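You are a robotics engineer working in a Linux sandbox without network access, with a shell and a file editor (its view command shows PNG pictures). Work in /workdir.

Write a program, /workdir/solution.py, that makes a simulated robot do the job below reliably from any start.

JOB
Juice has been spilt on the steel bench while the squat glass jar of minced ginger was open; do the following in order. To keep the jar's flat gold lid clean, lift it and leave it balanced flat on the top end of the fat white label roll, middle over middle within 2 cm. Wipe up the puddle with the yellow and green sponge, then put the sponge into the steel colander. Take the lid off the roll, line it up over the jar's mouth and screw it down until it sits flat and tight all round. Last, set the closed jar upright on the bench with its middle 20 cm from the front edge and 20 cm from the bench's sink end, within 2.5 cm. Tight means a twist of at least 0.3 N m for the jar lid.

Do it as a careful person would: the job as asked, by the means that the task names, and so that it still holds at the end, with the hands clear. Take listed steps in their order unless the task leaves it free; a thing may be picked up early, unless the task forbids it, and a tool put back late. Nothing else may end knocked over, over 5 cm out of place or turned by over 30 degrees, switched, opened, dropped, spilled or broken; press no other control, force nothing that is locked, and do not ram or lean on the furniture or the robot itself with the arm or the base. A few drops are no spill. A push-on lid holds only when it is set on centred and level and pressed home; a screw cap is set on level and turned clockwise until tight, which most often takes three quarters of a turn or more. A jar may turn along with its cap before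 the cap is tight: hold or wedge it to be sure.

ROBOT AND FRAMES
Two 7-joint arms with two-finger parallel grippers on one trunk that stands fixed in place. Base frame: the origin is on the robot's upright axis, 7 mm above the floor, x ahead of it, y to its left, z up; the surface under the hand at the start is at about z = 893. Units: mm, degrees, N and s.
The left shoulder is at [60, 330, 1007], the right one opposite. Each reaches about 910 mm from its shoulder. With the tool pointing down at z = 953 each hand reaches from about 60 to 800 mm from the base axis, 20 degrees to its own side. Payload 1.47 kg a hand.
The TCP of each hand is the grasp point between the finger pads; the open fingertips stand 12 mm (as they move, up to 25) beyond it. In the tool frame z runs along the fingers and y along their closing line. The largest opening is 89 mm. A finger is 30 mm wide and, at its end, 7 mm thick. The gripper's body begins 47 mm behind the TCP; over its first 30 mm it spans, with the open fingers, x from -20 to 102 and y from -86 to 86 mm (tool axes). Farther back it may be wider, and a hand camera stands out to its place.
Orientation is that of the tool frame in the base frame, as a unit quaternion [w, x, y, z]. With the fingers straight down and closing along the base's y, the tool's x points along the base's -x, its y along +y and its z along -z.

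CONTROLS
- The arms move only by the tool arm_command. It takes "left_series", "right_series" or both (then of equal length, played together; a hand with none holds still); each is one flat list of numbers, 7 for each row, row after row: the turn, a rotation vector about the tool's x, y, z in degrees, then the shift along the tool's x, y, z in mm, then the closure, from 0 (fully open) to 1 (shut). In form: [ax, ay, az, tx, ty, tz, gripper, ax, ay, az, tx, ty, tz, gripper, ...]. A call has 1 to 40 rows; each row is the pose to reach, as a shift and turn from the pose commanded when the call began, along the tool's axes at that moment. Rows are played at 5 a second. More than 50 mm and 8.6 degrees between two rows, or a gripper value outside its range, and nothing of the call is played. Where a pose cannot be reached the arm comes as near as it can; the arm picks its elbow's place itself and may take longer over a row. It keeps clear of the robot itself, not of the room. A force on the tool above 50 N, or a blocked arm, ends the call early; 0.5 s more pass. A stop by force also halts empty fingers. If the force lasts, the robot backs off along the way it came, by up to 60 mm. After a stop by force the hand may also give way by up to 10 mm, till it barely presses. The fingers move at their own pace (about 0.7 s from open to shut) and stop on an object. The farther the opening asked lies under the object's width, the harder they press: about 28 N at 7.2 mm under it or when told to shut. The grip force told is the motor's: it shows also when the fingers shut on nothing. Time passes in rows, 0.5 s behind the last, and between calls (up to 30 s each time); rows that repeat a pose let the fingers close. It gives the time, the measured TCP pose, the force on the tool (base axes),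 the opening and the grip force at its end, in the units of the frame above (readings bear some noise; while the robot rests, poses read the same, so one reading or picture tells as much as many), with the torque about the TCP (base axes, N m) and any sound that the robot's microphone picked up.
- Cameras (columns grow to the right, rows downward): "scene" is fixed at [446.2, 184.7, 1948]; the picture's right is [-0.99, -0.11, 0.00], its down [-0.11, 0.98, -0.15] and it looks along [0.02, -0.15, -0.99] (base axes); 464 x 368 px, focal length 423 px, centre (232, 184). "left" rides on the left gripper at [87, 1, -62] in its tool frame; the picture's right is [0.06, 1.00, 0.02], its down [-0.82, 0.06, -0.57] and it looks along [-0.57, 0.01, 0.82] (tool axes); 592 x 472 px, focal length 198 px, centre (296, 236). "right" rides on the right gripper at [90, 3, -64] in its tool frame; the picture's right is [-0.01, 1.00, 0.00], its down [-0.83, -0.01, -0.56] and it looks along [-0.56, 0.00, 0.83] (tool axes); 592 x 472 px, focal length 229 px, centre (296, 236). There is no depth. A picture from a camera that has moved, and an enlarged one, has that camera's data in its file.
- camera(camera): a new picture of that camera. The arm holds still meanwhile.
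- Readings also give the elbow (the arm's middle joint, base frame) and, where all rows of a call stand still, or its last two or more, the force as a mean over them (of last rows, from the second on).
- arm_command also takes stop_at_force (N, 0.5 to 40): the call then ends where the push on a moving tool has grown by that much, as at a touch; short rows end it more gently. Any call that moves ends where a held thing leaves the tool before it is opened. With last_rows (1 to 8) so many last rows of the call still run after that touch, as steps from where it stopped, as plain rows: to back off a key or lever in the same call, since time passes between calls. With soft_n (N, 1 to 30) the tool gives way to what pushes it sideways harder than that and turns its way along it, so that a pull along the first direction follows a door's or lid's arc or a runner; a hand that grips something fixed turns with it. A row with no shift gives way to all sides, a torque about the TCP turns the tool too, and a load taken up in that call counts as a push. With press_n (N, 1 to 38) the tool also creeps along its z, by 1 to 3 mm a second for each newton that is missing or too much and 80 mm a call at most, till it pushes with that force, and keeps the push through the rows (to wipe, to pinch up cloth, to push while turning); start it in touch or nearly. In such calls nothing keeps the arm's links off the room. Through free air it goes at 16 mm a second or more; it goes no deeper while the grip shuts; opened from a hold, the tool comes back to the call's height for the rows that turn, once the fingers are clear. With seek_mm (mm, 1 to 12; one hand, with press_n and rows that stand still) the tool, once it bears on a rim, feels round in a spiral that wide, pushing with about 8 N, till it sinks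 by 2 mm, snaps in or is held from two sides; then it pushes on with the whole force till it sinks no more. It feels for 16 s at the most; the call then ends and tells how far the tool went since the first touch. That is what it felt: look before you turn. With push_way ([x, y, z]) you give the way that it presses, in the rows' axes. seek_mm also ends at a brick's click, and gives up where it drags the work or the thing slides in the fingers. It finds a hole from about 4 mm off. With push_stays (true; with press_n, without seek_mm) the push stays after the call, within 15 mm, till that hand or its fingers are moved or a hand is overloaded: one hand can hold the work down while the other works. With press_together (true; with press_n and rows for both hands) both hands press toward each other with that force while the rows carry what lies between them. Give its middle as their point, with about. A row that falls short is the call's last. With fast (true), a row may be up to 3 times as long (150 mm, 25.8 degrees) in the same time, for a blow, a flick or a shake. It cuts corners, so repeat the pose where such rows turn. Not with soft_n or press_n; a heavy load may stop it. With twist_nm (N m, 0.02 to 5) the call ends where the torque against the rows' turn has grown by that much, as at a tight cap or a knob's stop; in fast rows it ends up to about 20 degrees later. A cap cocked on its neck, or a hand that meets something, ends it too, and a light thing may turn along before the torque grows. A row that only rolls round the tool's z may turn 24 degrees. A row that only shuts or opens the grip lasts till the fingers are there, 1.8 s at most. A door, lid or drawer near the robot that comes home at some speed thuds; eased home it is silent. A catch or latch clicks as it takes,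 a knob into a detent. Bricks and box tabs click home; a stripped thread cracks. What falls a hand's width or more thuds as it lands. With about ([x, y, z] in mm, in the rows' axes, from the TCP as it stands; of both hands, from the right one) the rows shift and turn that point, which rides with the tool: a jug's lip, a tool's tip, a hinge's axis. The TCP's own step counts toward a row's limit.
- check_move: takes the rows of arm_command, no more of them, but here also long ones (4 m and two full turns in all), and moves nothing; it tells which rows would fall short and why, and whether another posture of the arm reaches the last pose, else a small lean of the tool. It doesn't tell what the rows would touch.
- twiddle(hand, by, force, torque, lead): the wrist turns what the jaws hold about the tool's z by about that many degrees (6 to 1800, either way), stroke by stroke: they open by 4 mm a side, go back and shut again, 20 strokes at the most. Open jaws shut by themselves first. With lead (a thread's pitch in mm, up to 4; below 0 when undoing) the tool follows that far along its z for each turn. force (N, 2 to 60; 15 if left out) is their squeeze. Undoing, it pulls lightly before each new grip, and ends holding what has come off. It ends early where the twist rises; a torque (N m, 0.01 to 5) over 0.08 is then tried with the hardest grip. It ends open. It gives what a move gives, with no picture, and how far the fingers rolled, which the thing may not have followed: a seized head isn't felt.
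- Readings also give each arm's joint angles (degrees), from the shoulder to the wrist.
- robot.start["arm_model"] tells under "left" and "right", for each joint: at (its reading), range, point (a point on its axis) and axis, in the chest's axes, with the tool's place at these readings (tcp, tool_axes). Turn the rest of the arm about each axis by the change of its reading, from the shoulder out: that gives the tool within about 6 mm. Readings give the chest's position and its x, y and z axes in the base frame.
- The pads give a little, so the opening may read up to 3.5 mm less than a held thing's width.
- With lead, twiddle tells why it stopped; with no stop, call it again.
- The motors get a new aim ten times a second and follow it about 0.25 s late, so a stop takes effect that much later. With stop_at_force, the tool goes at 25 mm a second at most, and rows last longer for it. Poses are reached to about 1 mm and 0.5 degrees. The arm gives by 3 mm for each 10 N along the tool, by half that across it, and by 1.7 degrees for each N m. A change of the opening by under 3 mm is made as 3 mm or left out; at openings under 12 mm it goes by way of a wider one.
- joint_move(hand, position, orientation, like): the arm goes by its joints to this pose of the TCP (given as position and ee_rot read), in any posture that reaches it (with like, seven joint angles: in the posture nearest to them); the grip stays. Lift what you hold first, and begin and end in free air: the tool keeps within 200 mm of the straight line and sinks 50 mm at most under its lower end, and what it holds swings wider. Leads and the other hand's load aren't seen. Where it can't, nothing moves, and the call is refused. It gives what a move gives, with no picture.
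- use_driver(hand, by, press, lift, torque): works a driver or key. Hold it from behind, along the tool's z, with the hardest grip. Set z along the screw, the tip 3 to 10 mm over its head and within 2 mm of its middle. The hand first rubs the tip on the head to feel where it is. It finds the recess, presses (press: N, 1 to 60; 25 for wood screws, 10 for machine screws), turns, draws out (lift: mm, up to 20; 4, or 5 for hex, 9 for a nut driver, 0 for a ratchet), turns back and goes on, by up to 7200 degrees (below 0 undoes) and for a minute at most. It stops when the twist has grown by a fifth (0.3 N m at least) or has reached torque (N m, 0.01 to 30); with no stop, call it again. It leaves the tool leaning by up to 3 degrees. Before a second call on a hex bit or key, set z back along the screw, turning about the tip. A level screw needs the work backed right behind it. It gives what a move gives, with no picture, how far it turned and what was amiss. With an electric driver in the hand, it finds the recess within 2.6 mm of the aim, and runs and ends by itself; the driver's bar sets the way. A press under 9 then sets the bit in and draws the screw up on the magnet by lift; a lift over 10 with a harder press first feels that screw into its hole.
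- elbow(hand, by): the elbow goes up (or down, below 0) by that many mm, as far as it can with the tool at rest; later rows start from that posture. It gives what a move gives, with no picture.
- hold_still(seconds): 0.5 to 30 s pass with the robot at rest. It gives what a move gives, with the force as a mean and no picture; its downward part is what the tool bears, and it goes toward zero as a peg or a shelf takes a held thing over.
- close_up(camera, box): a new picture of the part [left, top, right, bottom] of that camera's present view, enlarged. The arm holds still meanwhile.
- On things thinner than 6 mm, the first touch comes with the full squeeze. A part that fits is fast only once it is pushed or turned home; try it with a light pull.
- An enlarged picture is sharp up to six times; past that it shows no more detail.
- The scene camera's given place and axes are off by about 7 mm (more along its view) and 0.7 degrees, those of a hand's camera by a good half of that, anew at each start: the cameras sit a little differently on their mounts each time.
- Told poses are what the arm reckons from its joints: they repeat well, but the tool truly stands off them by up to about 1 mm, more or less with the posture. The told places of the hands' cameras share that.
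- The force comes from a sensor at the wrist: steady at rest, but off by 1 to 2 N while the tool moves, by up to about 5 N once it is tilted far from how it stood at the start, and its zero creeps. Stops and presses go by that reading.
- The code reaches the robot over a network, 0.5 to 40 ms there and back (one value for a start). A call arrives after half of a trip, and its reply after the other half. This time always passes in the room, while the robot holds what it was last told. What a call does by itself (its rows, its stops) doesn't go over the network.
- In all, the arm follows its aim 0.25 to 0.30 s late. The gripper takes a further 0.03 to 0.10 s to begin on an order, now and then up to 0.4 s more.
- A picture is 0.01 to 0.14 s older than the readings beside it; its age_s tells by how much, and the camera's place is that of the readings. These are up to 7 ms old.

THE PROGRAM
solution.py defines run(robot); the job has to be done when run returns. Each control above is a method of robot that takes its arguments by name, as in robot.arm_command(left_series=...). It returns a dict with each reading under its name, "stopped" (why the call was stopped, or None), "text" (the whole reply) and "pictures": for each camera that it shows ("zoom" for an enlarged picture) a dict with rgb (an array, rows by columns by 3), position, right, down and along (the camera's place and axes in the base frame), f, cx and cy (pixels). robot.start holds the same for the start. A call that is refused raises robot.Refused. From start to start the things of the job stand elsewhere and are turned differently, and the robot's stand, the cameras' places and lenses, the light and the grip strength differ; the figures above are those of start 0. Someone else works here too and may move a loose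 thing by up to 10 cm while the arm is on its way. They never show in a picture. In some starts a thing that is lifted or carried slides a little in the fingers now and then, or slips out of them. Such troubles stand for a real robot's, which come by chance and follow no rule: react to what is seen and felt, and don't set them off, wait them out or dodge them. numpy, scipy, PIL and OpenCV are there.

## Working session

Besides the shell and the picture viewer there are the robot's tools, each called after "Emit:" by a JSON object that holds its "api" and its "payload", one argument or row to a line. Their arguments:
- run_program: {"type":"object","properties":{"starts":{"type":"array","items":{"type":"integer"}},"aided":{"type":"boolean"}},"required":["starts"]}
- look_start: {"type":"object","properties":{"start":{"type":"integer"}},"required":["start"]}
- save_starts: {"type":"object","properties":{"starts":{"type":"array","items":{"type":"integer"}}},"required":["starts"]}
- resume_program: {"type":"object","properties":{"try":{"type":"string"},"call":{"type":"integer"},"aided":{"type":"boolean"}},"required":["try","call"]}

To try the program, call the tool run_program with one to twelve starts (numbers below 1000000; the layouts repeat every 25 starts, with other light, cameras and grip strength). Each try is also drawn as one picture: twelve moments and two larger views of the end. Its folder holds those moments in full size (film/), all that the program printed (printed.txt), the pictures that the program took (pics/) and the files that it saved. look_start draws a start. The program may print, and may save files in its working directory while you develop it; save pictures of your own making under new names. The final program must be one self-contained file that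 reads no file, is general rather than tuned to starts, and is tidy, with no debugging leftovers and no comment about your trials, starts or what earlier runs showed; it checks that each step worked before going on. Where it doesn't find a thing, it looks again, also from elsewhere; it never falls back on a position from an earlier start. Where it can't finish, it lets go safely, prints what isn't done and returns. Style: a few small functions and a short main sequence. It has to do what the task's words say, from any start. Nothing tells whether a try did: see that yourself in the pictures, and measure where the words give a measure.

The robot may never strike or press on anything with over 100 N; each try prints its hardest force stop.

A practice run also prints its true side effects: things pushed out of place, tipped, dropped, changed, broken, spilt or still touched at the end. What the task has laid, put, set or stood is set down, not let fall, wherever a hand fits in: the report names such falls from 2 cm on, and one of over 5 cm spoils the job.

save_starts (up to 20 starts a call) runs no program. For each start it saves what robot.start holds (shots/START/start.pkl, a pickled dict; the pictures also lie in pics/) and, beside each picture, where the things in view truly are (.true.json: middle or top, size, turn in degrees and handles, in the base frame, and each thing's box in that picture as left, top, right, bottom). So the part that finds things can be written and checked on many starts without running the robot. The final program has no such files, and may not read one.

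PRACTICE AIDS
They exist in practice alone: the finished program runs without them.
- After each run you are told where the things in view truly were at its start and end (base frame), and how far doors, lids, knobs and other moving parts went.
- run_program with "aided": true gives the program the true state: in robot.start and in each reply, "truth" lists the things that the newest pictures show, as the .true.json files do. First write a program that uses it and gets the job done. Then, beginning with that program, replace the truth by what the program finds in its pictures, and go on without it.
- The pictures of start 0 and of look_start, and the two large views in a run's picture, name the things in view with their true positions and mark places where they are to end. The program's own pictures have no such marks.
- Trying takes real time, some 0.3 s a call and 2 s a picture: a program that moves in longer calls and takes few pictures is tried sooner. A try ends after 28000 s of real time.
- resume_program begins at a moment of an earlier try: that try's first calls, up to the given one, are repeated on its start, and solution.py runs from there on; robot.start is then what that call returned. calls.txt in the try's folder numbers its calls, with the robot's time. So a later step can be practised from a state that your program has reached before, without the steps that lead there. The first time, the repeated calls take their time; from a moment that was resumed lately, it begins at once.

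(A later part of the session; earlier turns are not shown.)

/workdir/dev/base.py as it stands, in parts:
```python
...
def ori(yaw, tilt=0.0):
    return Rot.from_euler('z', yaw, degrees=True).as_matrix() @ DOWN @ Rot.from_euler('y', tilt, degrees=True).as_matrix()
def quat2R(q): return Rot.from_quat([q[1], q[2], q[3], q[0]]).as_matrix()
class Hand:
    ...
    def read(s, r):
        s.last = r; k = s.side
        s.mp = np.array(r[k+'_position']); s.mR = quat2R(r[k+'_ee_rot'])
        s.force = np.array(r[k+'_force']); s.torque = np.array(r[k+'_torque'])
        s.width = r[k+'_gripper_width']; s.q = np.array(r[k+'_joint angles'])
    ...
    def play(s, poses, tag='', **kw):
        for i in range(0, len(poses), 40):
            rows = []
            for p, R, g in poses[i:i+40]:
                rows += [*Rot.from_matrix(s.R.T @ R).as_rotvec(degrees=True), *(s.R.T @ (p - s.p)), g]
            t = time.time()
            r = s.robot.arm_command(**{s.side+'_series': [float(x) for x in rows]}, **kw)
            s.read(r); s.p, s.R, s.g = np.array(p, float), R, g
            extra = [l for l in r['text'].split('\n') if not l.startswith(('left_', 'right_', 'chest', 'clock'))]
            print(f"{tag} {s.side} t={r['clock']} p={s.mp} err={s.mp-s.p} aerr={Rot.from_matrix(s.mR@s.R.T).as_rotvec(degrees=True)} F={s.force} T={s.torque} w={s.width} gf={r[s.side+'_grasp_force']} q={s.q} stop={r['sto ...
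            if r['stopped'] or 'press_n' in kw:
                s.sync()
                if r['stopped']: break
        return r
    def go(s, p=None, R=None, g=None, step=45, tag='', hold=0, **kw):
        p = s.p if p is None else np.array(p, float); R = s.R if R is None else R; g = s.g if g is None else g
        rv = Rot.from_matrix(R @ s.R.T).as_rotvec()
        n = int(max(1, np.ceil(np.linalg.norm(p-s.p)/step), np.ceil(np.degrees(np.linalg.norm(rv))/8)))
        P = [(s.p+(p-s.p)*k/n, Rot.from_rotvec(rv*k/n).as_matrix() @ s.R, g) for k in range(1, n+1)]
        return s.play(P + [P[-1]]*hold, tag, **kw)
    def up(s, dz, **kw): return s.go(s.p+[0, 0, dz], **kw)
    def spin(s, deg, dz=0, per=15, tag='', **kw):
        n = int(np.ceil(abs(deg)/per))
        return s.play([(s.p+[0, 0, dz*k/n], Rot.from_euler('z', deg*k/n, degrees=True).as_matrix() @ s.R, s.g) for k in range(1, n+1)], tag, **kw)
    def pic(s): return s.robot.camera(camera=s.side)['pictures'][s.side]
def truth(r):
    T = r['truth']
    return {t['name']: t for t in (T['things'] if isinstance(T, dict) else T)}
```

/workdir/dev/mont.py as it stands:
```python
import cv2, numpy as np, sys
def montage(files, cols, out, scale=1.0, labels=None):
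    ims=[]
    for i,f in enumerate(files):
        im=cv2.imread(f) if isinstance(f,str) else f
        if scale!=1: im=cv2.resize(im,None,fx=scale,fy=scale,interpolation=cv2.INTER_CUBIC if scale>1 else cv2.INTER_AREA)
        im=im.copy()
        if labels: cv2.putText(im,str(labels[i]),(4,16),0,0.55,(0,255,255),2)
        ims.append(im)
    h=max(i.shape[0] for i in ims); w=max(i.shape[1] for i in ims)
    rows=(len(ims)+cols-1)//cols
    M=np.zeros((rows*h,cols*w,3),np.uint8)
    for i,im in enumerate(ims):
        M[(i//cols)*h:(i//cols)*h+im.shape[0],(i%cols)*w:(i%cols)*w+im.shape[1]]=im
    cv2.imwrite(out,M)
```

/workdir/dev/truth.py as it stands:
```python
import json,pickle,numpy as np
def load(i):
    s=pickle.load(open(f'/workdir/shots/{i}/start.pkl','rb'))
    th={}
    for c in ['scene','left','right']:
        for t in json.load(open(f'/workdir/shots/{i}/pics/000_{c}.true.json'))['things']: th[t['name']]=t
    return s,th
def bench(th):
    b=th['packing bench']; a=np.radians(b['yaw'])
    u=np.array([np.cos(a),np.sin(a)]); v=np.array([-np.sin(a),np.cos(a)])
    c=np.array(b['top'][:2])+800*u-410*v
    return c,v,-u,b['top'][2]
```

```bash
cd /workdir; ls -R runs/003_start0 | head -70; cut -c1-330 runs/003_start0/printed.txt | grep -v "^left_\|^right_\|^chest"; head -c 600 runs/003_start0/calls.txt
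```

```text
runs/003_start0:
calls.txt
film
film.png
pics
printed.txt
solution.py

runs/003_start0/film:
00_0s.png
01_6s.png
02_13s.png
03_13s.png
04_20s.png
05_25s.png
06_31s.png
07_36s.png
08_41s.png
09_41s.png
10_42s.png
11_42s.png

runs/003_start0/pics:
000_left.json
000_left.png
000_right.json
000_right.png
000_scene.json
000_scene.png
003_right.json
003_right.png
005_right.json
005_right.png
031_right.json
031_right.png
034_right.json
034_right.png
036_right.json
036_right.png
037_scene.json
037_scene.png
038_left.json
038_left.png
[{'name': 'jar lid', 'centre': [404.0, -72.0, 899.0], 'size': [57.0, 57.0, 11.0], 'yaw': -68.0, 'tilt': 0, 'foot_top_z': [893.0, 904.0]}, {'name': 'full label roll', 'centre': [662.0, 3.0, 924.0], 'size': [52.0, 52.0, 62.0], 'yaw': 149.0, 'tilt': 0, 'foot_top_z': [893.0, 955.0]}, {'name': 'sponge', 'centre': [704.0, -223.0, 909.
park left t=2.2 p=[ 329.7  400.2 1249.5] err=[-0.3  0.2 -0.5] aerr=[-0.37  0.18  0.1 ] F=[ 0.4 -0.2  0.3] T=[0.04 0.05 0.01] w=88.8 gf=0.1 q=[  20.3  -29.   -19.5   93.2   -9.9  114.3 -121. ] stop=None ["left joints allow a turn about the tool's z of: [120.0, -360.0]"]
dict_keys(['stopped', 'text', 'clock', 'left_position', 'left_ee_rot', 'left_force', 'left_torque', 'left_gripper_width', 'left_grasp_force', 'left_joint angles', 'left_elbow', 'right_position', 'right_ee_rot', 'right_force', 'right_torque', 'right_gripper_width', 'right_grasp_force', 'right_joint angles', 'right_elbow', "left j
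left joints allow a turn about the tool's z of: [120.0, -360.0]
over right t=3.8 p=[ 403.5  -72.7 1043.2] err=[-0.5 -0.7  0.2] aerr=[-0.23  0.    0.11] F=[-0.1 -0.2  0.4] T=[ 0.04 -0.02 -0.01] w=88.8 gf=0.0 q=[  61.5  -10.4  -22.5  114.6   -4.2   75.2 -139.7] stop=None ["right joints allow a turn about the tool's z of: [320.0, -40.0]"]
pic 0.6438872814178467
over right t=4.8 p=[403.7 -72.4 952.8] err=[-0.3 -0.4 -0.2] aerr=[-0.11  0.    0.11] F=[ 0.3 -0.4 -0.1] T=[0.05 0.05 0.  ] w=88.8 gf=0.0 q=[  60.3   -7.1  -22.6  126.5   -3.2   60.2 -140.6] stop=None ["right joints allow a turn about the tool's z of: [320.0, -30.0]"]
free right t=6.2 p=[504.  -21.6 952.6] err=[ 0.   0.4 -0.4] aerr=[-0.11  0.    0.11] F=[-0.2  0.1 -0.1] T=[-0.02 -0.02  0.  ] w=88.8 gf=0.2 q=[  58.9   15.7  -27.   101.4    7.7   64.8 -150.6] stop=None ["right joints allow a turn about the tool's z of: [350.0, -20.0]"]
g0 right t=7.8 p=[503.8 -22.2 927.8] err=[-0.2 -0.2 -0.2] aerr=[-0.11  0.    0.11] F=[-0.1  0.  -0.4] T=[ 0.01 -0.01  0.  ] w=88.8 gf=0.1 q=[  58.3   16.9  -26.2  104.1    8.4   61.  -151.1] stop=None ["right joints allow a turn about the tool's z of: [360.0, -20.0]"]
touch right t=11.0 p=[503.7 -21.6 905.1] err=[-0.3  0.4 12.1] aerr=[-0.11  0.    0.11] F=[0.2 0.  0.1] T=[ 0.03  0.01 -0.01] w=88.8 gf=0.0 q=[  57.7   18.3  -25.4  106.     9.1   57.8 -151.6] stop=stopped in row 14 (right hand): the force on the tool changed by as much as was asked; the commanded pose now lies on the row's line,
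tip 0 88.8 12.100000000000023
g0.15 right t=12.6 p=[503.1 -21.9 928. ] err=[-0.6 -0.3  0. ] aerr=[-0.11  0.    0.11] F=[ 0.4  0.1 -0.1] T=[-0.01  0.06  0.  ] w=76.1 gf=0.2 q=[  57.6   16.7  -25.3  104.2    8.    61.  -150.8] stop=None ["right joints allow a turn about the tool's z of: [360.0, -20.0]"]
touch right t=15.5 p=[504.  -22.1 909.8] err=[ 0.3 -0.5 16.8] aerr=[-0.11  0.    0.11] F=[0.4 0.2 0.6] T=[0.03 0.03 0.01] w=76.1 gf=0.5 q=[  57.    17.9  -24.7  105.6    8.6   58.4 -151.3] stop=stopped in row 12 (right hand): the force on the tool changed by as much as was asked; the commanded pose now lies on the row's line, as
tip 0.15 76.1 16.799999999999955
g0.25 right t=17.0 p=[503.8 -22.  928.4] err=[-0.2  0.1  0.4] aerr=[ 0.46  0.   -0.34] F=[ 0.6 -0.1 -0.2] T=[0.03 0.1  0.  ] w=66.0 gf=0.1 q=[  56.8   16.4  -24.6  104.3    8.2   60.7 -150.6] stop=None ["right joints allow a turn about the tool's z of: [350.0, -30.0]"]
touch right t=19.5 p=[503.5 -21.8 912.9] err=[-0.5  0.3 19.9] aerr=[ 0.34  0.11 -0.34] F=[ 0.  -0.4  0.7] T=[ 0.01  0.01 -0.01] w=66.5 gf=0.2 q=[  56.4   17.5  -24.1  105.6    8.6   58.6 -150.8] stop=stopped in row 10 (right hand): the force on the tool changed by as much as was asked; the commanded pose now lies on the row's li
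tip 0.25 66.5 19.899999999999977
g0.36 right t=21.1 p=[503.7 -21.8 928.1] err=[0.2 0.  0.1] aerr=[-0.23  0.    0.11] F=[ 0.  -0.4 -0.1] T=[ 0.07  0.01 -0.02] w=57.1 gf=0.1 q=[  56.4   16.6  -24.   104.     7.5   61.  -150.5] stop=None ["right joints allow a turn about the tool's z of: [360.0, -30.0]"]
touch right t=23.4 p=[503.6 -21.3 914.5] err=[ 0.1  0.5 21.5] aerr=[-0.11  0.    0.11] F=[ 0.2 -0.6  0.4] T=[0.09 0.03 0.  ] w=57.1 gf=0.2 q=[  56.    17.5  -23.5  105.1    7.9   59.1 -150.7] stop=stopped in row 9 (right hand): the force on the tool changed by as much as was asked; the commanded pose now lies on the row's line, 
tip 0.36 57.1 21.5
g0.5 right t=25.0 p=[503.3 -22.1 927.4] err=[-0.3 -0.8 -0.6] aerr=[-0.11  0.    0.11] F=[ 0.2 -0.4 -0.3] T=[0.08 0.04 0.  ] w=44.4 gf=0.0 q=[  55.9   16.5  -23.5  104.2    7.3   60.9 -150.4] stop=None ["right joints allow a turn about the tool's z of: [350.0, -30.0]"]
touch right t=27.1 p=[503.6 -21.9 916.7] err=[ 0.  -0.6 23.7] aerr=[-0.11  0.    0.11] F=[ 0.  -0.1  0.5] T=[0.06 0.04 0.  ] w=44.4 gf=0.4 q=[  55.5   17.2  -23.1  105.     7.7   59.3 -150.6] stop=stopped in row 8 (right hand): the force on the tool changed by as much as was asked; the commanded pose now lies on the row's line, 
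tip 0.5 44.4 23.700000000000045
g0.7 right t=28.7 p=[503.4 -22.2 927.7] err=[-0.2 -0.3 -0.3] aerr=[-0.11  0.    0.11] F=[-0.2 -0.4 -0.1] T=[ 0.07 -0.02 -0.01] w=26.4 gf=0.1 q=[  55.5   16.5  -23.   104.1    7.2   60.9 -150.3] stop=None ["right joints allow a turn about the tool's z of: [350.0, -30.0]"]
touch right t=30.7 p=[503.7 -21.5 918.1] err=[ 0.1  0.4 25.1] aerr=[-0.11  0.    0.11] F=[ 0.  -0.6  0.5] T=[0.09 0.   0.  ] w=26.4 gf=0.1 q=[  55.2   17.1  -22.6  104.8    7.5   59.5 -150.5] stop=stopped in row 7 (right hand): the force on the tool changed by as much as was asked; the commanded pose now lies on the row's line, 
tip 0.7 26.4 25.100000000000023
g1.0 right t=32.3 p=[503.8 -22.  927.6] err=[ 0.1 -0.5 -0.4] aerr=[ 0.34  0.11 -0.34] F=[ 0.2 -0.4  0. ] T=[0.07 0.03 0.  ] w=0.0 gf=20.5 q=[  55.    16.4  -22.6  104.2    7.5   60.7 -150.1] stop=None ["right joints allow a turn about the tool's z of: [350.0, -30.0]"]
touch right t=34.4 p=[503.8 -21.4 917.4] err=[ 0.1  0.1 24.4] aerr=[ 0.34  0.11 -0.34] F=[-0.2 -0.6  0.7] T=[ 0.06 -0.02 -0.01] w=0.0 gf=20.5 q=[  54.7   17.1  -22.2  105.     7.8   59.3 -150.3] stop=stopped in row 8 (right hand): the force on the tool changed by as much as was asked; the commanded pose now lies on the row's lin
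tip 1.0 0.0 24.399999999999977
clock: 34.4
right joints allow a turn about the tool's z of: [350.0, -30.0]
stopped in row 8 (right hand): the force on the tool changed by as much as was asked; the commanded pose now lies on the row's line, as far along as the tool got
 right t=35.7 p=[503.5 -21.4 953.2] err=[-0.3  0.   0.2] aerr=[ 0.   -0.11  0.23] F=[ 0.1 -0.5 -0.3] T=[ 0.09  0.03 -0.01] w=88.8 gf=0.0 q=[  54.6   14.9  -22.   101.7    6.    64.4 -149.5] stop=None ["right joints allow a turn about the tool's z of: [350.0, -30.0]"]
{'stopped': None, 'text': 'right hand would fall short: row 2, 3 (row 2: the arm is stretched; short by 20.0 mm and 0.0 degrees; no clear posture reaches the last pose from here)', 'right hand would fall short': 'row 2, 3 (row 2: the arm is stretched; short by 20.0 mm and 0.0 degrees; no clear posture reaches the last pose from 
 right t=37.0 p=[403.6 -72.5 952.1] err=[-0.4 -0.5 -0.9] aerr=[ 0.   -0.23  0.23] F=[ 0.  -0.4  0.1] T=[0.06 0.02 0.  ] w=88.8 gf=0.1 q=[  57.1   -7.2  -19.5  127.    -2.9   59.7 -141. ] stop=None ["right joints allow a turn about the tool's z of: [320.0, -30.0]"]
 right t=39.0 p=[404.1 -72.6 917.8] err=[ 0.1 -0.6 -0.2] aerr=[ 0.   -0.23  0.23] F=[0.  0.  0.2] T=[ 0.01  0.01 -0.01] w=79.9 gf=0.1 q=[  56.7   -4.6  -19.6  130.3   -2.1   53.9 -141.7] stop=None ["right joints allow a turn about the tool's z of: [310.0, -30.0]"]
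grip right t=40.8 p=[404.1 -72.6 918. ] err=[ 0.1 -0.6  0. ] aerr=[ 0.   -0.23  0.23] F=[-0.2 -0.2  0.2] T=[ 0.02 -0.03 -0.01] w=56.9 gf=28.4 q=[  56.7   -4.6  -19.6  130.3   -2.1   53.9 -141.7] stop=None ["right joints allow a turn about the tool's z of: [310.0, -30.0]"]
lift right t=42.0 p=[ 403.1  -72.6 1017.5] err=[-0.9 -0.6 -0.5] aerr=[-0.11 -0.11  0.11] F=[ 0.1 -0.3 -0.3] T=[0.05 0.03 0.  ] w=56.9 gf=27.4 q=[  56.1  -10.   -17.7  118.8   -3.4   70.7 -140.5] stop=None ["right joints allow a turn about the tool's z of: [320.0, -30.0]"]
1 2.2 s arm_command
2 3.8 s arm_command
3 3.8 s camera
4 4.8 s arm_command
5 4.8 s camera
6 6.2 s arm_command
7 7.8 s arm_command
8 11.0 s arm_command
9 12.6 s arm_command
10 15.5 s arm_command
11 17.0 s arm_command
12 19.5 s arm_command
13 21.1 s arm_command
14 23.4 s arm_command
15 25.0 s arm_command
16 27.1 s arm_command
17 28.7 s arm_command
18 30.7 s arm_command
19 32.3 s arm_command
20 34.4 s arm_command
21 35.7 s arm_command
22 35.7 s check_move
23 37.0 s arm_command
24 39.0 s arm_command
25 39.0 s camera
26 40.8 s arm_command
27 40.8 s camera
28 42.0 s arm_command
29 42.0 s camera
30 4
```

View /workdir/runs/003_start0/film.png

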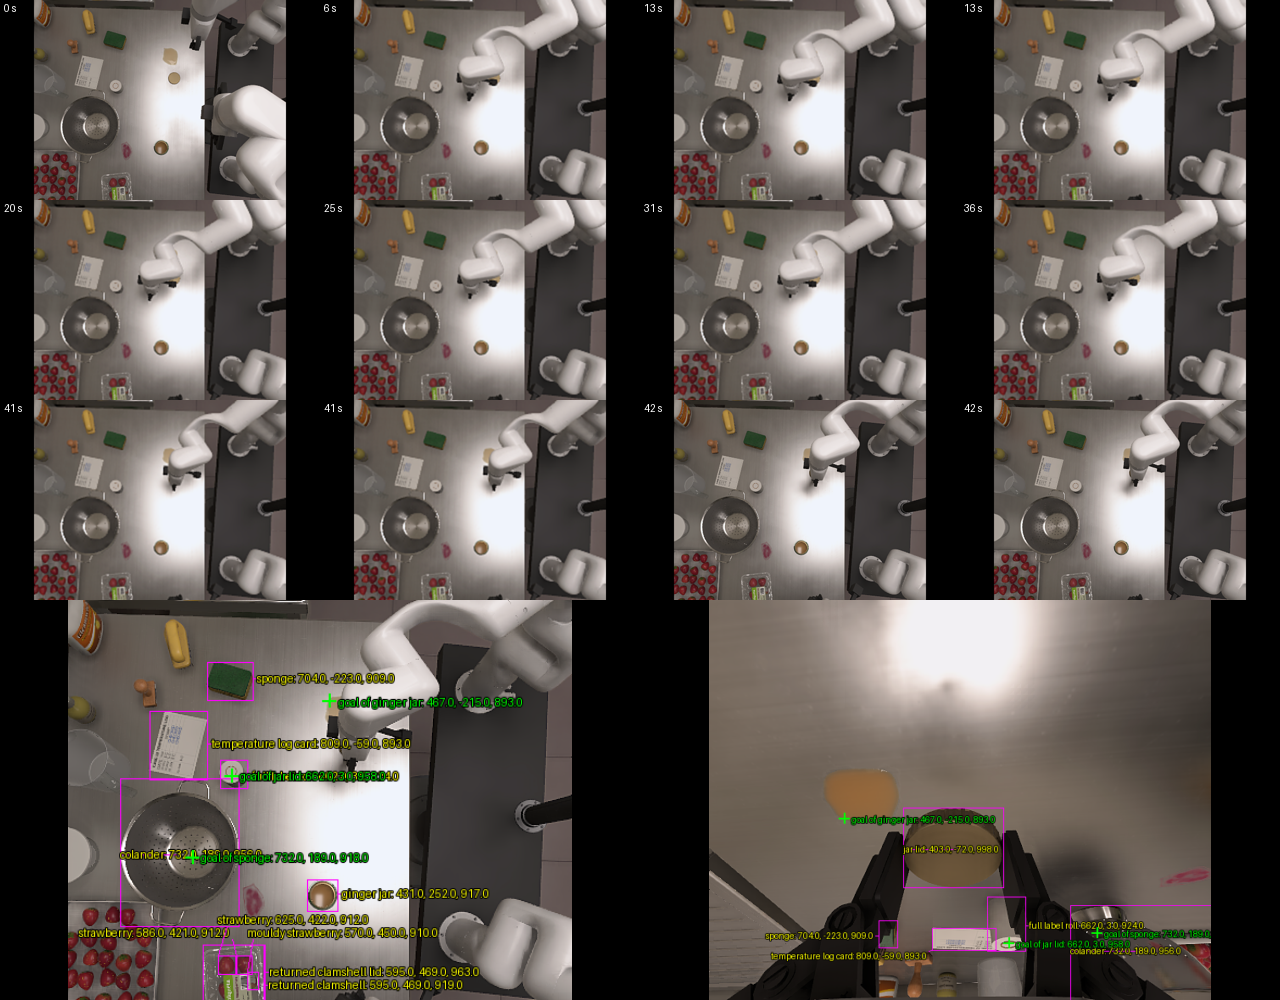

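```bash
cd /workdir && cat > dev/geo.py <<'EOF'
import numpy as np, cv2, json
def cam_axes(c): return np.array([c['right'],c['down'],c['along']],float)
def project(c,P):
    d=(np.asarray(P,float)-c['position'])@cam_axes(c).T
    return d[...,:2]/d[...,2:]*c['f']+[c['cx'],c['cy']]
def back(c,uv,z):
    uv=np.asarray(uv,float); d=np.concatenate([(uv-[c['cx'],c['cy']])/c['f'],np.ones(uv.shape[:-1]+(1,))],-1)@cam_axes(c)
    return c['position']+d*((z-c['position'][2])/d[...,2:])
def loadpic(stem):
    c=json.load(open(stem+'.json')); c={k:(np.array(v) if isinstance(v,list) else v) for k,v in c.items()}
    c['rgb']=cv2.imread(stem+'.png')[...,::-1].copy(); return c
def top(c,z,x0,x1,y0,y1,s=1.0):
    X,Y=np.meshgrid(np.arange(x0,x1,s),np.arange(y0,y1,s),indexing='ij')
    uv=project(c,np.stack([X,Y,X*0+z],-1)).astype(np.float32)-0.5
    return cv2.remap(c['rgb'],uv[...,0],uv[...,1],cv2.INTER_CUBIC)
EOF
python3 -c "
import sys; sys.path.insert(0,'dev')
from truth import *; from geo import *; from mont import *
np.set_printoptions(precision=0,suppress=True,linewidth=200)
ims=[]
for i in [0,3]:
  s,th=load(i); c,v,u,z=bench(th)
  for cam in ['right','left','scene']:
    im=top(s['pictures'][cam],z,100,900,-500,500,1.7)[...,::-1].copy()
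    for off,col in [(0,(0,0,255)),(20,(0,255,0))]:
        k=c-off*(u+v)
        for d in (u,v):
          for t in range(0,900,30):
            a=(k+d*t-[100,-500])/1.7
            cv2.circle(im,(int(round(a[1])),int(round(a[0]))),1,col,-1)
    ims.append(im)
ims+=['runs/003_start0/pics/%s_right.png'%k for k in ('003','005','034')]
montage(ims,3,'view/a.png')
"

```

```text
(no output)
```

View /workdir/view/a.png

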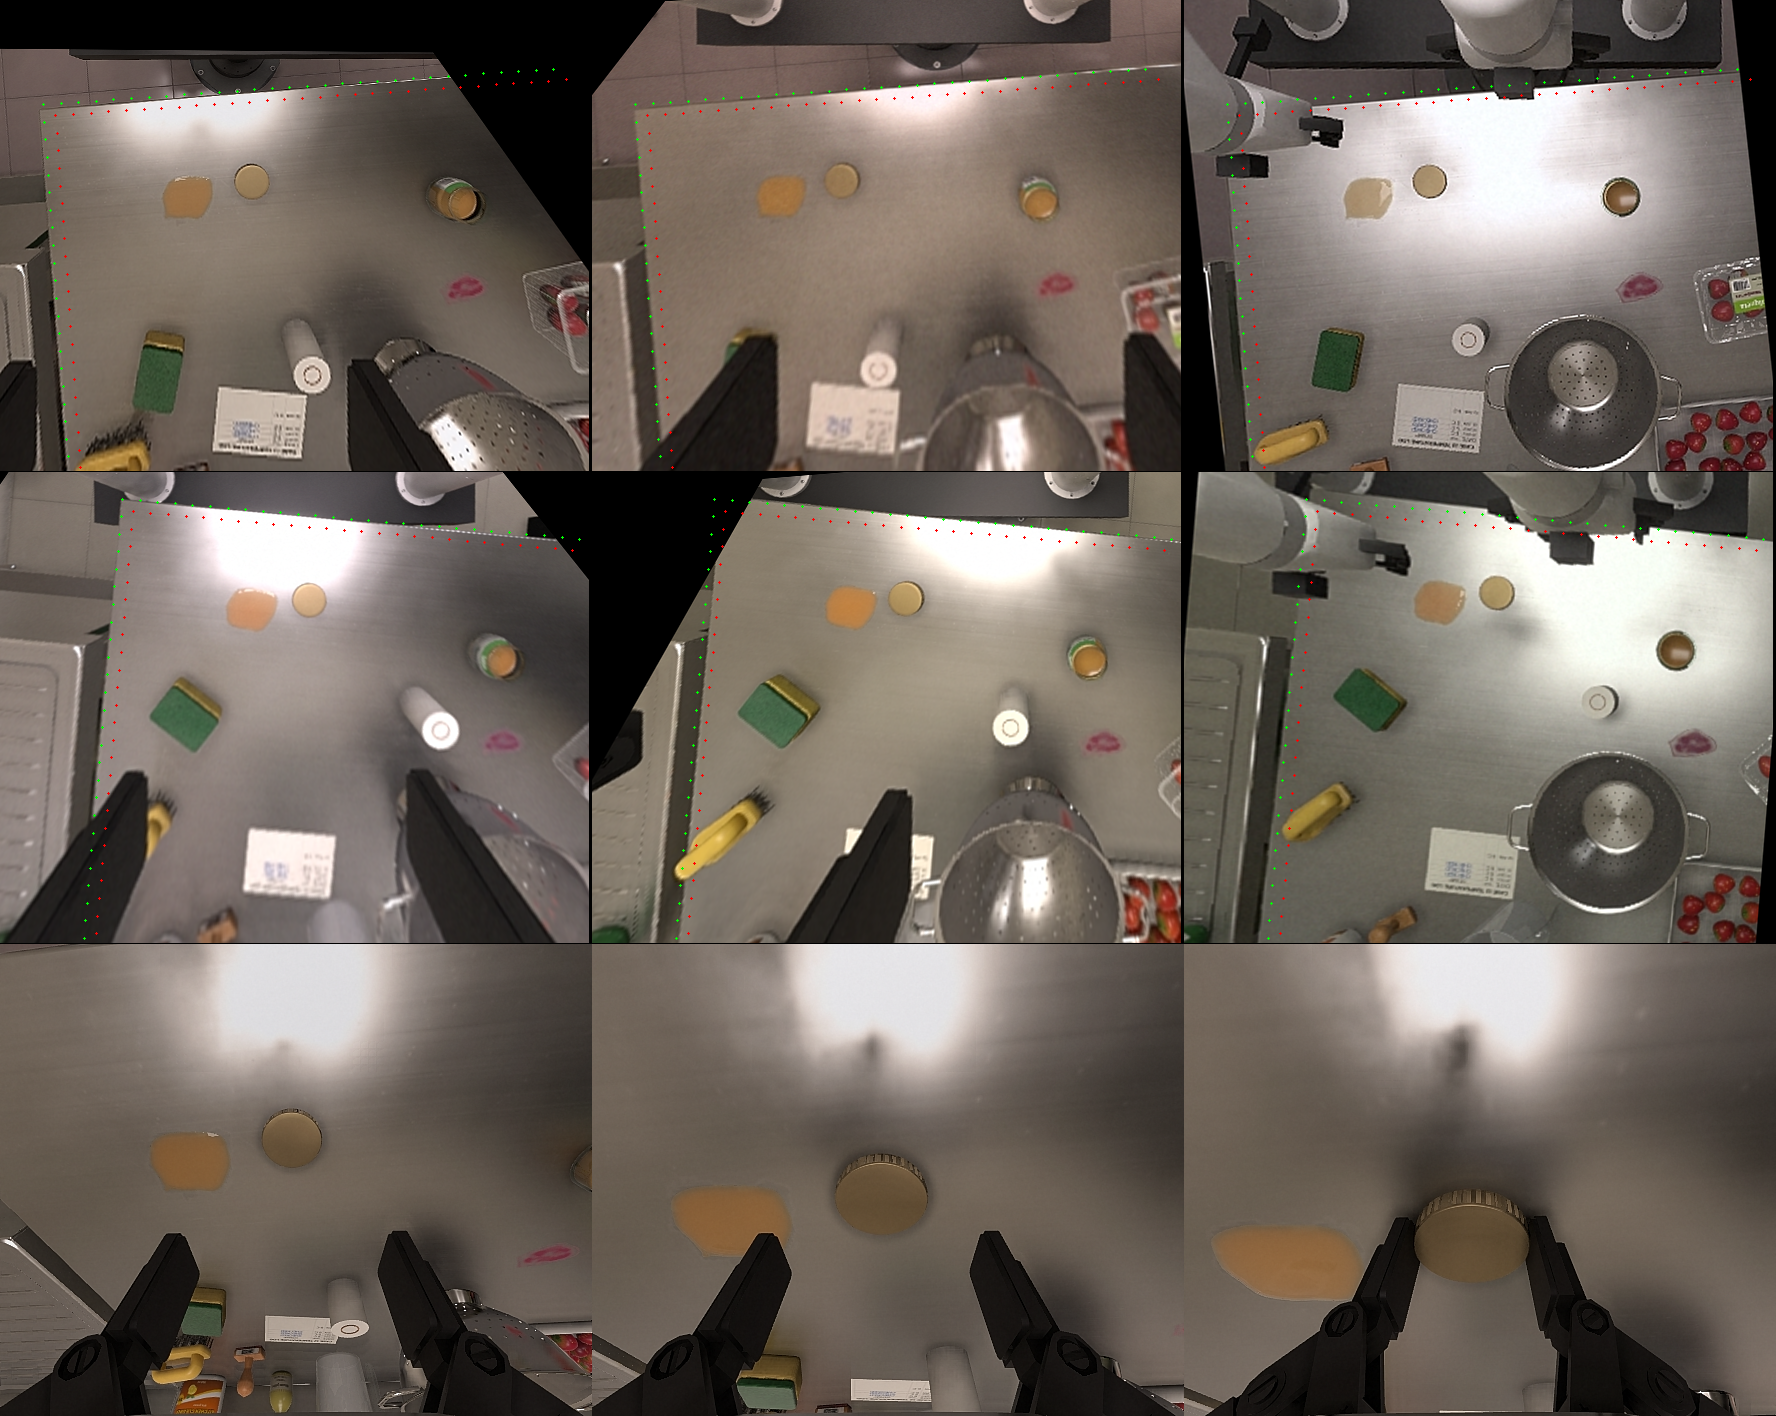

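```bash
cd /workdir && python3 - <<'EOF'
s=open('dev/base.py').read()
s=s.replace("np.set_printoptions(","import builtins\ndef print(*a):\n    with open('log.txt','a') as f: builtins.print(*a,file=f)\nnp.set_printoptions(")
s=s.replace("('left_', 'right_', 'chest', 'clock')","('left_', 'right_', 'chest', 'clock', 'left joints', 'right joints', 'stopped', 'truth')")
open('dev/base.py','w').write(s)
s=open('dev/truth.py').read().replace('800*u-410*v','820*u-430*v'); open('dev/truth.py','w').write(s)
EOF
cat > dev/e2.py <<'EOF'
def show(robot, cam, *names):
    th = truth(robot.camera(camera=cam))
    for n in names: print('   TRUE', th.get(n))
    return th
def run(robot):
    th = truth(robot.start)
    L, R = Hand(robot, 'left'), Hand(robot, 'right')
    lid = np.array(th['jar lid']['centre']); zb = th['packing bench']['top'][2]
    jar = np.array(th['ginger jar']['centre']); roll = np.array(th['full label roll']['centre'])
    R.go([330, -400, 1200], ori(-60), tag='park')
    L.go([jar[0], jar[1], zb+200], ori(10)); L.pic()
    L.go([jar[0], jar[1], zb+110], ori(10)); L.pic()
    L.go([jar[0]+60, jar[1]+10, zb+90], ori(10)); L.pic()
    L.go([lid[0], lid[1], zb+90], ori(10))
    L.go([lid[0], lid[1], zb+23.5], g=0.15, stop_at_force=5)
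    L.go(g=1, tag='grip')
    L.up(100)
    L.go([roll[0], roll[1], zb+110])
    L.up(-45, step=2, stop_at_force=2, tag='roll')
    show(robot, 'left', 'jar lid', 'full label roll')
    L.go(g=0.15); L.up(40)
    show(robot, 'left', 'jar lid', 'full label roll')
    L.up(-40); L.go(g=1, tag='grip'); L.up(30)
    L.go([500, 0, zb+110])
    L.go([jar[0], jar[1], zb+110])
    L.spin(310)
    L.go([jar[0], jar[1], zb+80]); show(robot, 'left', 'jar lid', 'ginger jar')
    L.up(-25, step=1, stop_at_force=3, tag='jar')
    R.go([jar[0]-60, jar[1]-170, zb+60], ori(70, -50), tag='watch')
    show(robot, 'right', 'jar lid', 'ginger jar')
    for k in range(10):
        r = L.spin(-30, per=10, press_n=8, twist_nm=0.5, tag='spin')
        show(robot, 'left', 'jar lid', 'ginger jar')
    show(robot, 'right', 'jar lid', 'ginger jar')
EOF
cat dev/base.py dev/e2.py > solution.py; python3 -c "
exec(open('dev/base.py').read()); builtins.print(ori(0,-50), ori(0,50))"
```

```text
[[-0.64  0.    0.77]
 [ 0.    1.    0.  ]
 [-0.77  0.   -0.64]] [[-0.64  0.   -0.77]
 [ 0.    1.    0.  ]
 [ 0.77  0.   -0.64]]
```

```bash
cd /workdir && sed -i "s/Rot.from_euler('y', tilt,/Rot.from_euler('y', -tilt,/" dev/base.py && sed -i 's/zb+60\], ori(70, -50)/zb+75], ori(50, 35)/' dev/e2.py && cat dev/base.py dev/e2.py > solution.py
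```

```text
(no output)
```

Emit:
{"api": "run_program", "payload": {
  "starts": [0],
  "aided": true
}}

```text
start 0: the program ran to its end; ended at 54 s after 49 calls; force stops 0; side effects: spare roll was pushed out of place; spare roll is still touched; sponge was laid on the spill, not wiped over it; picture: runs/004_start0/film.png
truly, at the start (base frame, mm): jar lid middle [404.0, -72.0, 899.0], turned -68.0 degrees; full label roll middle [662.0, 3.0, 924.0], turned 149.0 degrees; sponge middle [704.0, -223.0, 909.0]; colander middle [732.0, 189.0, 956.0], turned -94.0 degrees; ginger jar middle [431.0, 252.0, 917.0], turned -156.0 degrees; packing bench top [649.0, 421.0, 893.0], turned -86.0 degrees
truly, at the end (base frame, mm): jar lid middle [579.0, -19.0, 899.0], turned -71.0 degrees; full label roll middle [443.0, 257.0, 924.0], turned 156.0 degrees; sponge middle [704.0, -223.0, 909.0]; colander middle [732.0, 189.0, 956.0], turned -94.0 degrees; ginger jar middle [396.0, 315.0, 917.0], turned -157.0 degrees; packing bench top [649.0, 421.0, 893.0], turned -86.0 degrees; strawberry middle [586.0, 421.0, 912.0], turned 11.0 degrees; mouldy strawberry middle [570.0, 450.0, 910.0], turned -172.0 degrees; strawberry middle [625.0, 422.0, 912.0], turned -166.0 degrees; returned clamshell lid middle [595.0, 469.0, 963.0], turned to -0.0 degrees (shut 0.0, open 150.0); returned clamshell middle [595.0, 469.0, 919.0], turned -78.0 degrees; strawberry middle [619.0, 479.0, 911.0], turned 12.0 degrees; strawberry middle [567.0, 515.0, 913.0], turned 13.0 degrees; strawberry middle [812.0, 390.0, 911.0], turned 18.0 degrees; strawberry middle [810.0, 433.0, 912.0], turned -12.0 degrees; strawberry middle [797.0, 469.0, 912.0], turned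 -171.0 degrees
truly, parts that move: returned clamshell lid turns from 0 (shut) to 150 (open) degrees: -0 at the start, -0 to -0 on the way, -0 at the end
```

```bash
cd /workdir; cut -c1-250 runs/004_start0/log.txt | sed -n 5,24p; ls runs/004_start0/pics/*.png; python3 -c "
import sys,glob; sys.path.insert(0,'dev')
from mont import *
f=sorted(glob.glob('runs/004_start0/pics/*.png'))[3:10]
f=f[:5]+f[6:]
montage(f,3,'view/a.png',labels=[x[-14:] for x in f])"
```

```text
 left t=8.6 p=[403.5 -72.5 983.3] err=[-0.5 -0.5  0.3] aerr=[0.22 0.13 0.1 ] F=[ 0.5 -0.3  0.1] T=[0.06 0.05 0.  ] w=88.8 gf=0.0 q=[  47.5   11.     2.2  100.7   -0.4   68.6 -120.1] stop=None []
 left t=11.8 p=[403.8 -71.8 916.7] err=[-0.2  0.2  0.2] aerr=[0.21 0.25 0.1 ] F=[ 0.2 -0.1  0.2] T=[0.01 0.02 0.01] w=76.1 gf=0.2 q=[  46.9   14.1    2.8  107.7   -0.8   58.5 -120. ] stop=None []
grip left t=13.6 p=[403.7 -71.5 916.7] err=[-0.3  0.5  0.2] aerr=[0.21 0.25 0.1 ] F=[ 0.1 -0.1  0.1] T=[0.01 0.01 0.01] w=55.9 gf=28.0 q=[  46.9   14.     2.8  107.8   -0.8   58.5 -120. ] stop=None []
 left t=14.8 p=[ 403.7  -72.2 1016.2] err=[-0.3 -0.2 -0.3] aerr=[0.1  0.12 0.1 ] F=[ 0.2  0.  -0.5] T=[0.   0.02 0.01] w=55.9 gf=27.6 q=[  46.    10.1    3.8   96.4   -0.7   73.6 -120. ] stop=None []
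 left t=16.9 p=[ 651.7    0.9 1003.7] err=[-10.3  -2.1   0.7] aerr=[0.  0.  0.1] F=[ 0.1 -0.4  0.1] T=[0.06 0.02 0.  ] w=55.9 gf=27.9 q=[  29.8   58.5   -3.8   21.6    3.3  100.  -141.5] stop=None ['left hand out of reach, approached as far as the ar
roll left t=20.5 p=[651.8   0.1 979. ] err=[-10.2  -2.9  21. ] aerr=[0.1  0.12 0.1 ] F=[0.  0.1 0.9] T=[0.03 0.03 0.01] w=55.9 gf=27.5 q=[  30.8   50.    -4.1   41.2    3.1   89.  -141.9] stop=stopped in row 15 (left hand): the force on the tool chan
   TRUE {'name': 'jar lid', 'centre': [652.0, 1.0, 961.0], 'size': [57.0, 57.0, 11.0], 'yaw': -69.0, 'tilt': 0, 'foot_top_z': [955.0, 966.0]}
   TRUE {'name': 'full label roll', 'centre': [662.0, 3.0, 924.0], 'size': [52.0, 52.0, 62.0], 'yaw': 149.0, 'tilt': 0, 'foot_top_z': [893.0, 955.0]}
 left t=21.5 p=[651.8   0.1 978.8] err=[ 0.   0.  -0.2] aerr=[0. 0. 0.] F=[0.3 0.1 0.2] T=[0.01 0.05 0.  ] w=76.1 gf=0.1 q=[  30.8   50.    -4.1   41.3    3.2   89.  -141.9] stop=None []
 left t=22.7 p=[ 650.4    1.3 1008. ] err=[ -1.4   1.2 -11. ] aerr=[-0.1  -0.12 -0.  ] F=[ 0.2 -0.2 -0.1] T=[0.03 0.02 0.  ] w=76.1 gf=0.0 q=[  30.    56.8   -3.8   24.     3.2   99.2 -141.5] stop=None ['left hand out of reach, approached as far as t
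   TRUE {'name': 'jar lid', 'centre': [579.0, -19.0, 899.0], 'size': [57.0, 57.0, 11.0], 'yaw': -71.0, 'tilt': 180, 'foot_top_z': [893.0, 904.0]}
   TRUE {'name': 'full label roll', 'centre': [662.0, 3.0, 924.0], 'size': [52.0, 52.0, 62.0], 'yaw': 149.0, 'tilt': 0, 'foot_top_z': [893.0, 955.0]}
 left t=23.7 p=[650.7   1.1 967.5] err=[ -1.1   1.  -11.5] aerr=[-0.01  0.11  0.  ] F=[ 0.  -0.1 -0.4] T=[0.02 0.   0.01] w=76.1 gf=0.0 q=[  29.3   48.2   -0.3   46.     0.2   85.9 -140.9] stop=None []
grip left t=25.5 p=[650.8   1.2 967.8] err=[ -1.    1.1 -11.2] aerr=[0. 0. 0.] F=[ 0.  -0.1 -0.1] T=[0.03 0.   0.02] w=52.1 gf=28.1 q=[  29.2   48.1   -0.3   46.2    0.2   85.8 -140.9] stop=None []
 left t=27.1 p=[650.7   1.  997.7] err=[ -1.1   0.9 -11.3] aerr=[0. 0. 0.] F=[ 0.1  0.1 -0.9] T=[-0.02  0.01  0.  ] w=52.1 gf=27.3 q=[  29.1   52.4    0.    33.8    0.1   94.  -140.8] stop=None []
 left t=29.4 p=[499.3   0.7 991.7] err=[ -0.7   0.7 -11.3] aerr=[-0.    0.   -0.11] F=[ 0.2  0.1 -1. ] T=[-0.01  0.04  0.01] w=52.1 gf=28.0 q=[  34.    14.6    3.2   94.5   -0.8   71.1 -132.5] stop=None []
 left t=31.1 p=[430.8 253.4 991. ] err=[ -0.2   1.4 -12. ] aerr=[-0.    0.   -0.11] F=[ 0.2 -0.2 -1.1] T=[-0.01  0.02  0.02] w=51.6 gf=27.5 q=[  24.3  -18.7  -11.3  131.5   -3.9   67.1 -154.8] stop=None []
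 left t=36.1 p=[431.1 253.  990.9] err=[  0.1   1.  -12.1] aerr=[-0.16  0.   -0.34] F=[ 0.   0.2 -0.8] T=[-0.02  0.    0.01] w=51.6 gf=27.1 q=[-19.3 -21.   27.5 131.4  10.3  67.6 142.5] stop=None []
 left t=36.9 p=[433.2 252.7 970.1] err=[ 2.2  0.7 -2.9] aerr=[-0.4  -0.65 -0.34] F=[-1.8  1.  14.8] T=[-0.16  0.06  0.06] w=51.6 gf=28.1 q=[-19.2 -19.9  28.1 134.2  10.6  63.2 142.5] stop=None []
   TRUE {'name': 'jar lid', 'centre': [579.0, -19.0, 899.0], 'size': [57.0, 57.0, 11.0], 'yaw': -71.0, 'tilt': 180, 'foot_top_z': [893.0, 904.0]}
runs/004_start0/pics/000_left.png
runs/004_start0/pics/000_right.png
runs/004_start0/pics/000_scene.png
runs/004_start0/pics/003_left.png
runs/004_start0/pics/006_left.png
runs/004_start0/pics/008_left.png
runs/004_start0/pics/017_left.png
runs/004_start0/pics/021_left.png
runs/004_start0/pics/031_left.png
runs/004_start0/pics/035_right.png
runs/004_start0/pics/037_left.png
runs/004_start0/pics/039_left.png
runs/004_start0/pics/041_left.png
runs/004_start0/pics/043_left.png
runs/004_start0/pics/046_left.png
runs/004_start0/pics/048_left.png
runs/004_start0/pics/050_left.png
runs/004_start0/pics/052_left.png
runs/004_start0/pics/054_left.png
runs/004_start0/pics/057_left.png
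runs/004_start0/pics/058_right.png
```

View /workdir/view/a.png

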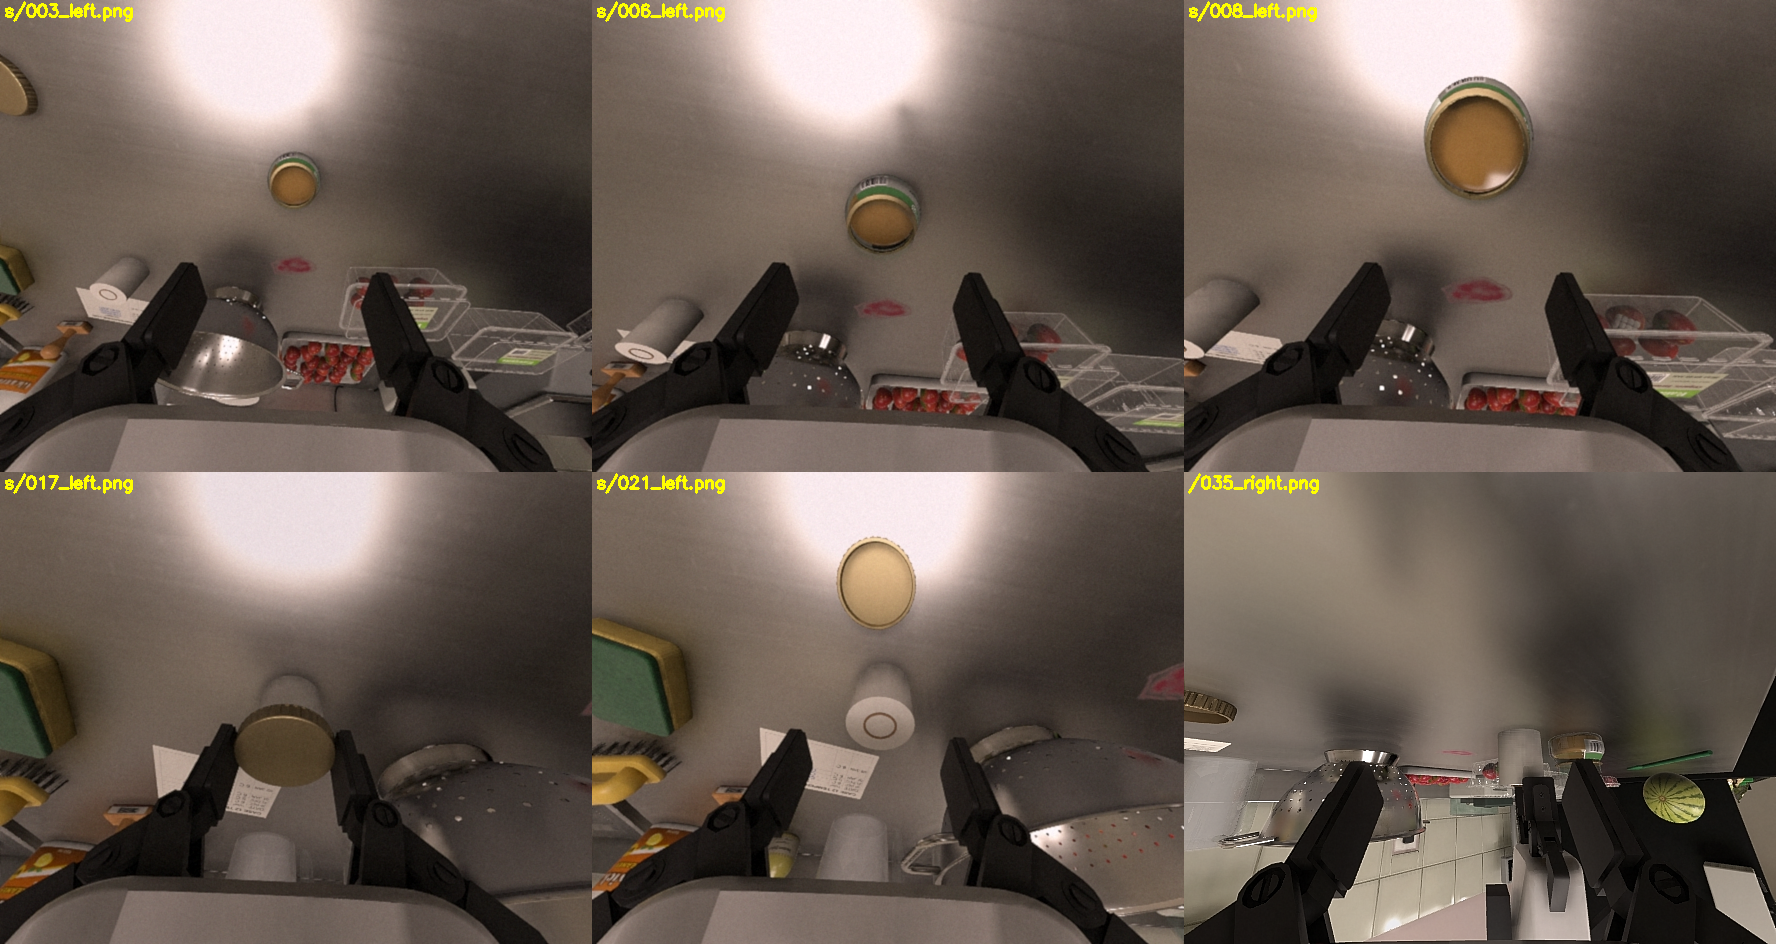

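```bash
cd /workdir && python3 - <<'EOF'
s=open('dev/base.py').read()
s=s.replace("if r['stopped'] or 'press_n' in kw:","if r['stopped'] or 'press_n' in kw or 'out of reach' in r['text']:")
s+='''def show(robot, cam, *names):
    th = truth(robot.camera(camera=cam))
    print('   TRUE', [(n, th[n]['centre'], th[n].get('yaw'), th[n].get('tilt'), th[n].get('foot_top_z', th[n].get('top_z'))) for n in names if n in th])
    return th
'''
open('dev/base.py','w').write(s)
EOF
cat > dev/e3.py <<'EOF'
def run(robot):
    th = truth(robot.start)
    L, R = Hand(robot, 'left'), Hand(robot, 'right')
    lid = np.array(th['jar lid']['centre']); zb = th['packing bench']['top'][2]
    jar = np.array(th['ginger jar']['centre']); roll = np.array(th['full label roll']['centre'])
    R.go([330, -300, 1200], ori(0), tag='park')
    L.go([roll[0], roll[1], zb+130], ori(0))
    for yaw in (90, 0):
        L.go(R=ori(yaw)); L.up(-70); L.go(g=1, tag='centre'); L.go(g=0); L.up(70)
    L.go([lid[0], lid[1], zb+130], ori(0))
    for yaw in (90, 0):
        L.go([lid[0], lid[1], zb+50], ori(yaw), g=0.15)
        L.go([lid[0], lid[1], zb+23.5], stop_at_force=5)
        L.go(g=1, tag='grip')
        if yaw: L.go(g=0.15); L.up(25)
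    L.up(100)
    for off in (0, 1, 2, 3, 5, 7):
        L.go([roll[0], roll[1]+off, zb+100])
        L.up(-35, step=1, stop_at_force=2, tag=f'roll {off}')
        z = L.p[2]
        show(robot, 'left', 'jar lid', 'full label roll')
        L.go(g=0.15); L.up(20)
        th = show(robot, 'left', 'jar lid', 'full label roll')
        robot.close_up(camera='left', box=[220, 170, 370, 290])
        c = th['jar lid']['centre']
        if c[2] < zb+40: break
        L.go([roll[0], roll[1], c[2]+19]); L.go(g=1, tag='grip'); L.up(25, step=5, tag='lift')
        show(robot, 'left', 'jar lid', 'full label roll')
EOF
cat dev/base.py dev/e3.py > solution.py
```

```text
(no output)
```

Emit:
{"api": "run_program", "payload": {
  "starts": [19],
  "aided": true
}}

```text
start 19: the program ran to its end; ended at 77 s after 62 calls; force stops 0; side effects: spare roll was pushed out of place; sponge was laid on the spill, not wiped over it; picture: runs/005_start19/film.png
truly, at the start (base frame, mm): jar lid middle [346.0, 40.0, 904.0], turned -137.0 degrees; full label roll middle [472.0, 44.0, 930.0], turned 170.0 degrees; sponge middle [584.0, -128.0, 915.0]; colander middle [709.0, 276.0, 961.0], turned -96.0 degrees; ginger jar middle [387.0, 291.0, 923.0], turned -84.0 degrees; packing bench top [659.0, 520.0, 899.0], turned -92.0 degrees
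truly, at the end (base frame, mm): jar lid middle [472.0, 87.0, 904.0], turned 133.0 degrees; full label roll middle [474.0, -21.0, 930.0], turned 166.0 degrees; sponge middle [584.0, -128.0, 915.0]; colander middle [709.0, 276.0, 961.0], turned -96.0 degrees; ginger jar middle [387.0, 291.0, 923.0], turned -84.0 degrees; packing bench top [659.0, 520.0, 899.0], turned -92.0 degrees; temperature log card middle [823.0, 53.0, 899.0], turned -76.0 degrees; rubber stamp middle [823.0, -96.0, 938.0], turned -66.0 degrees
```

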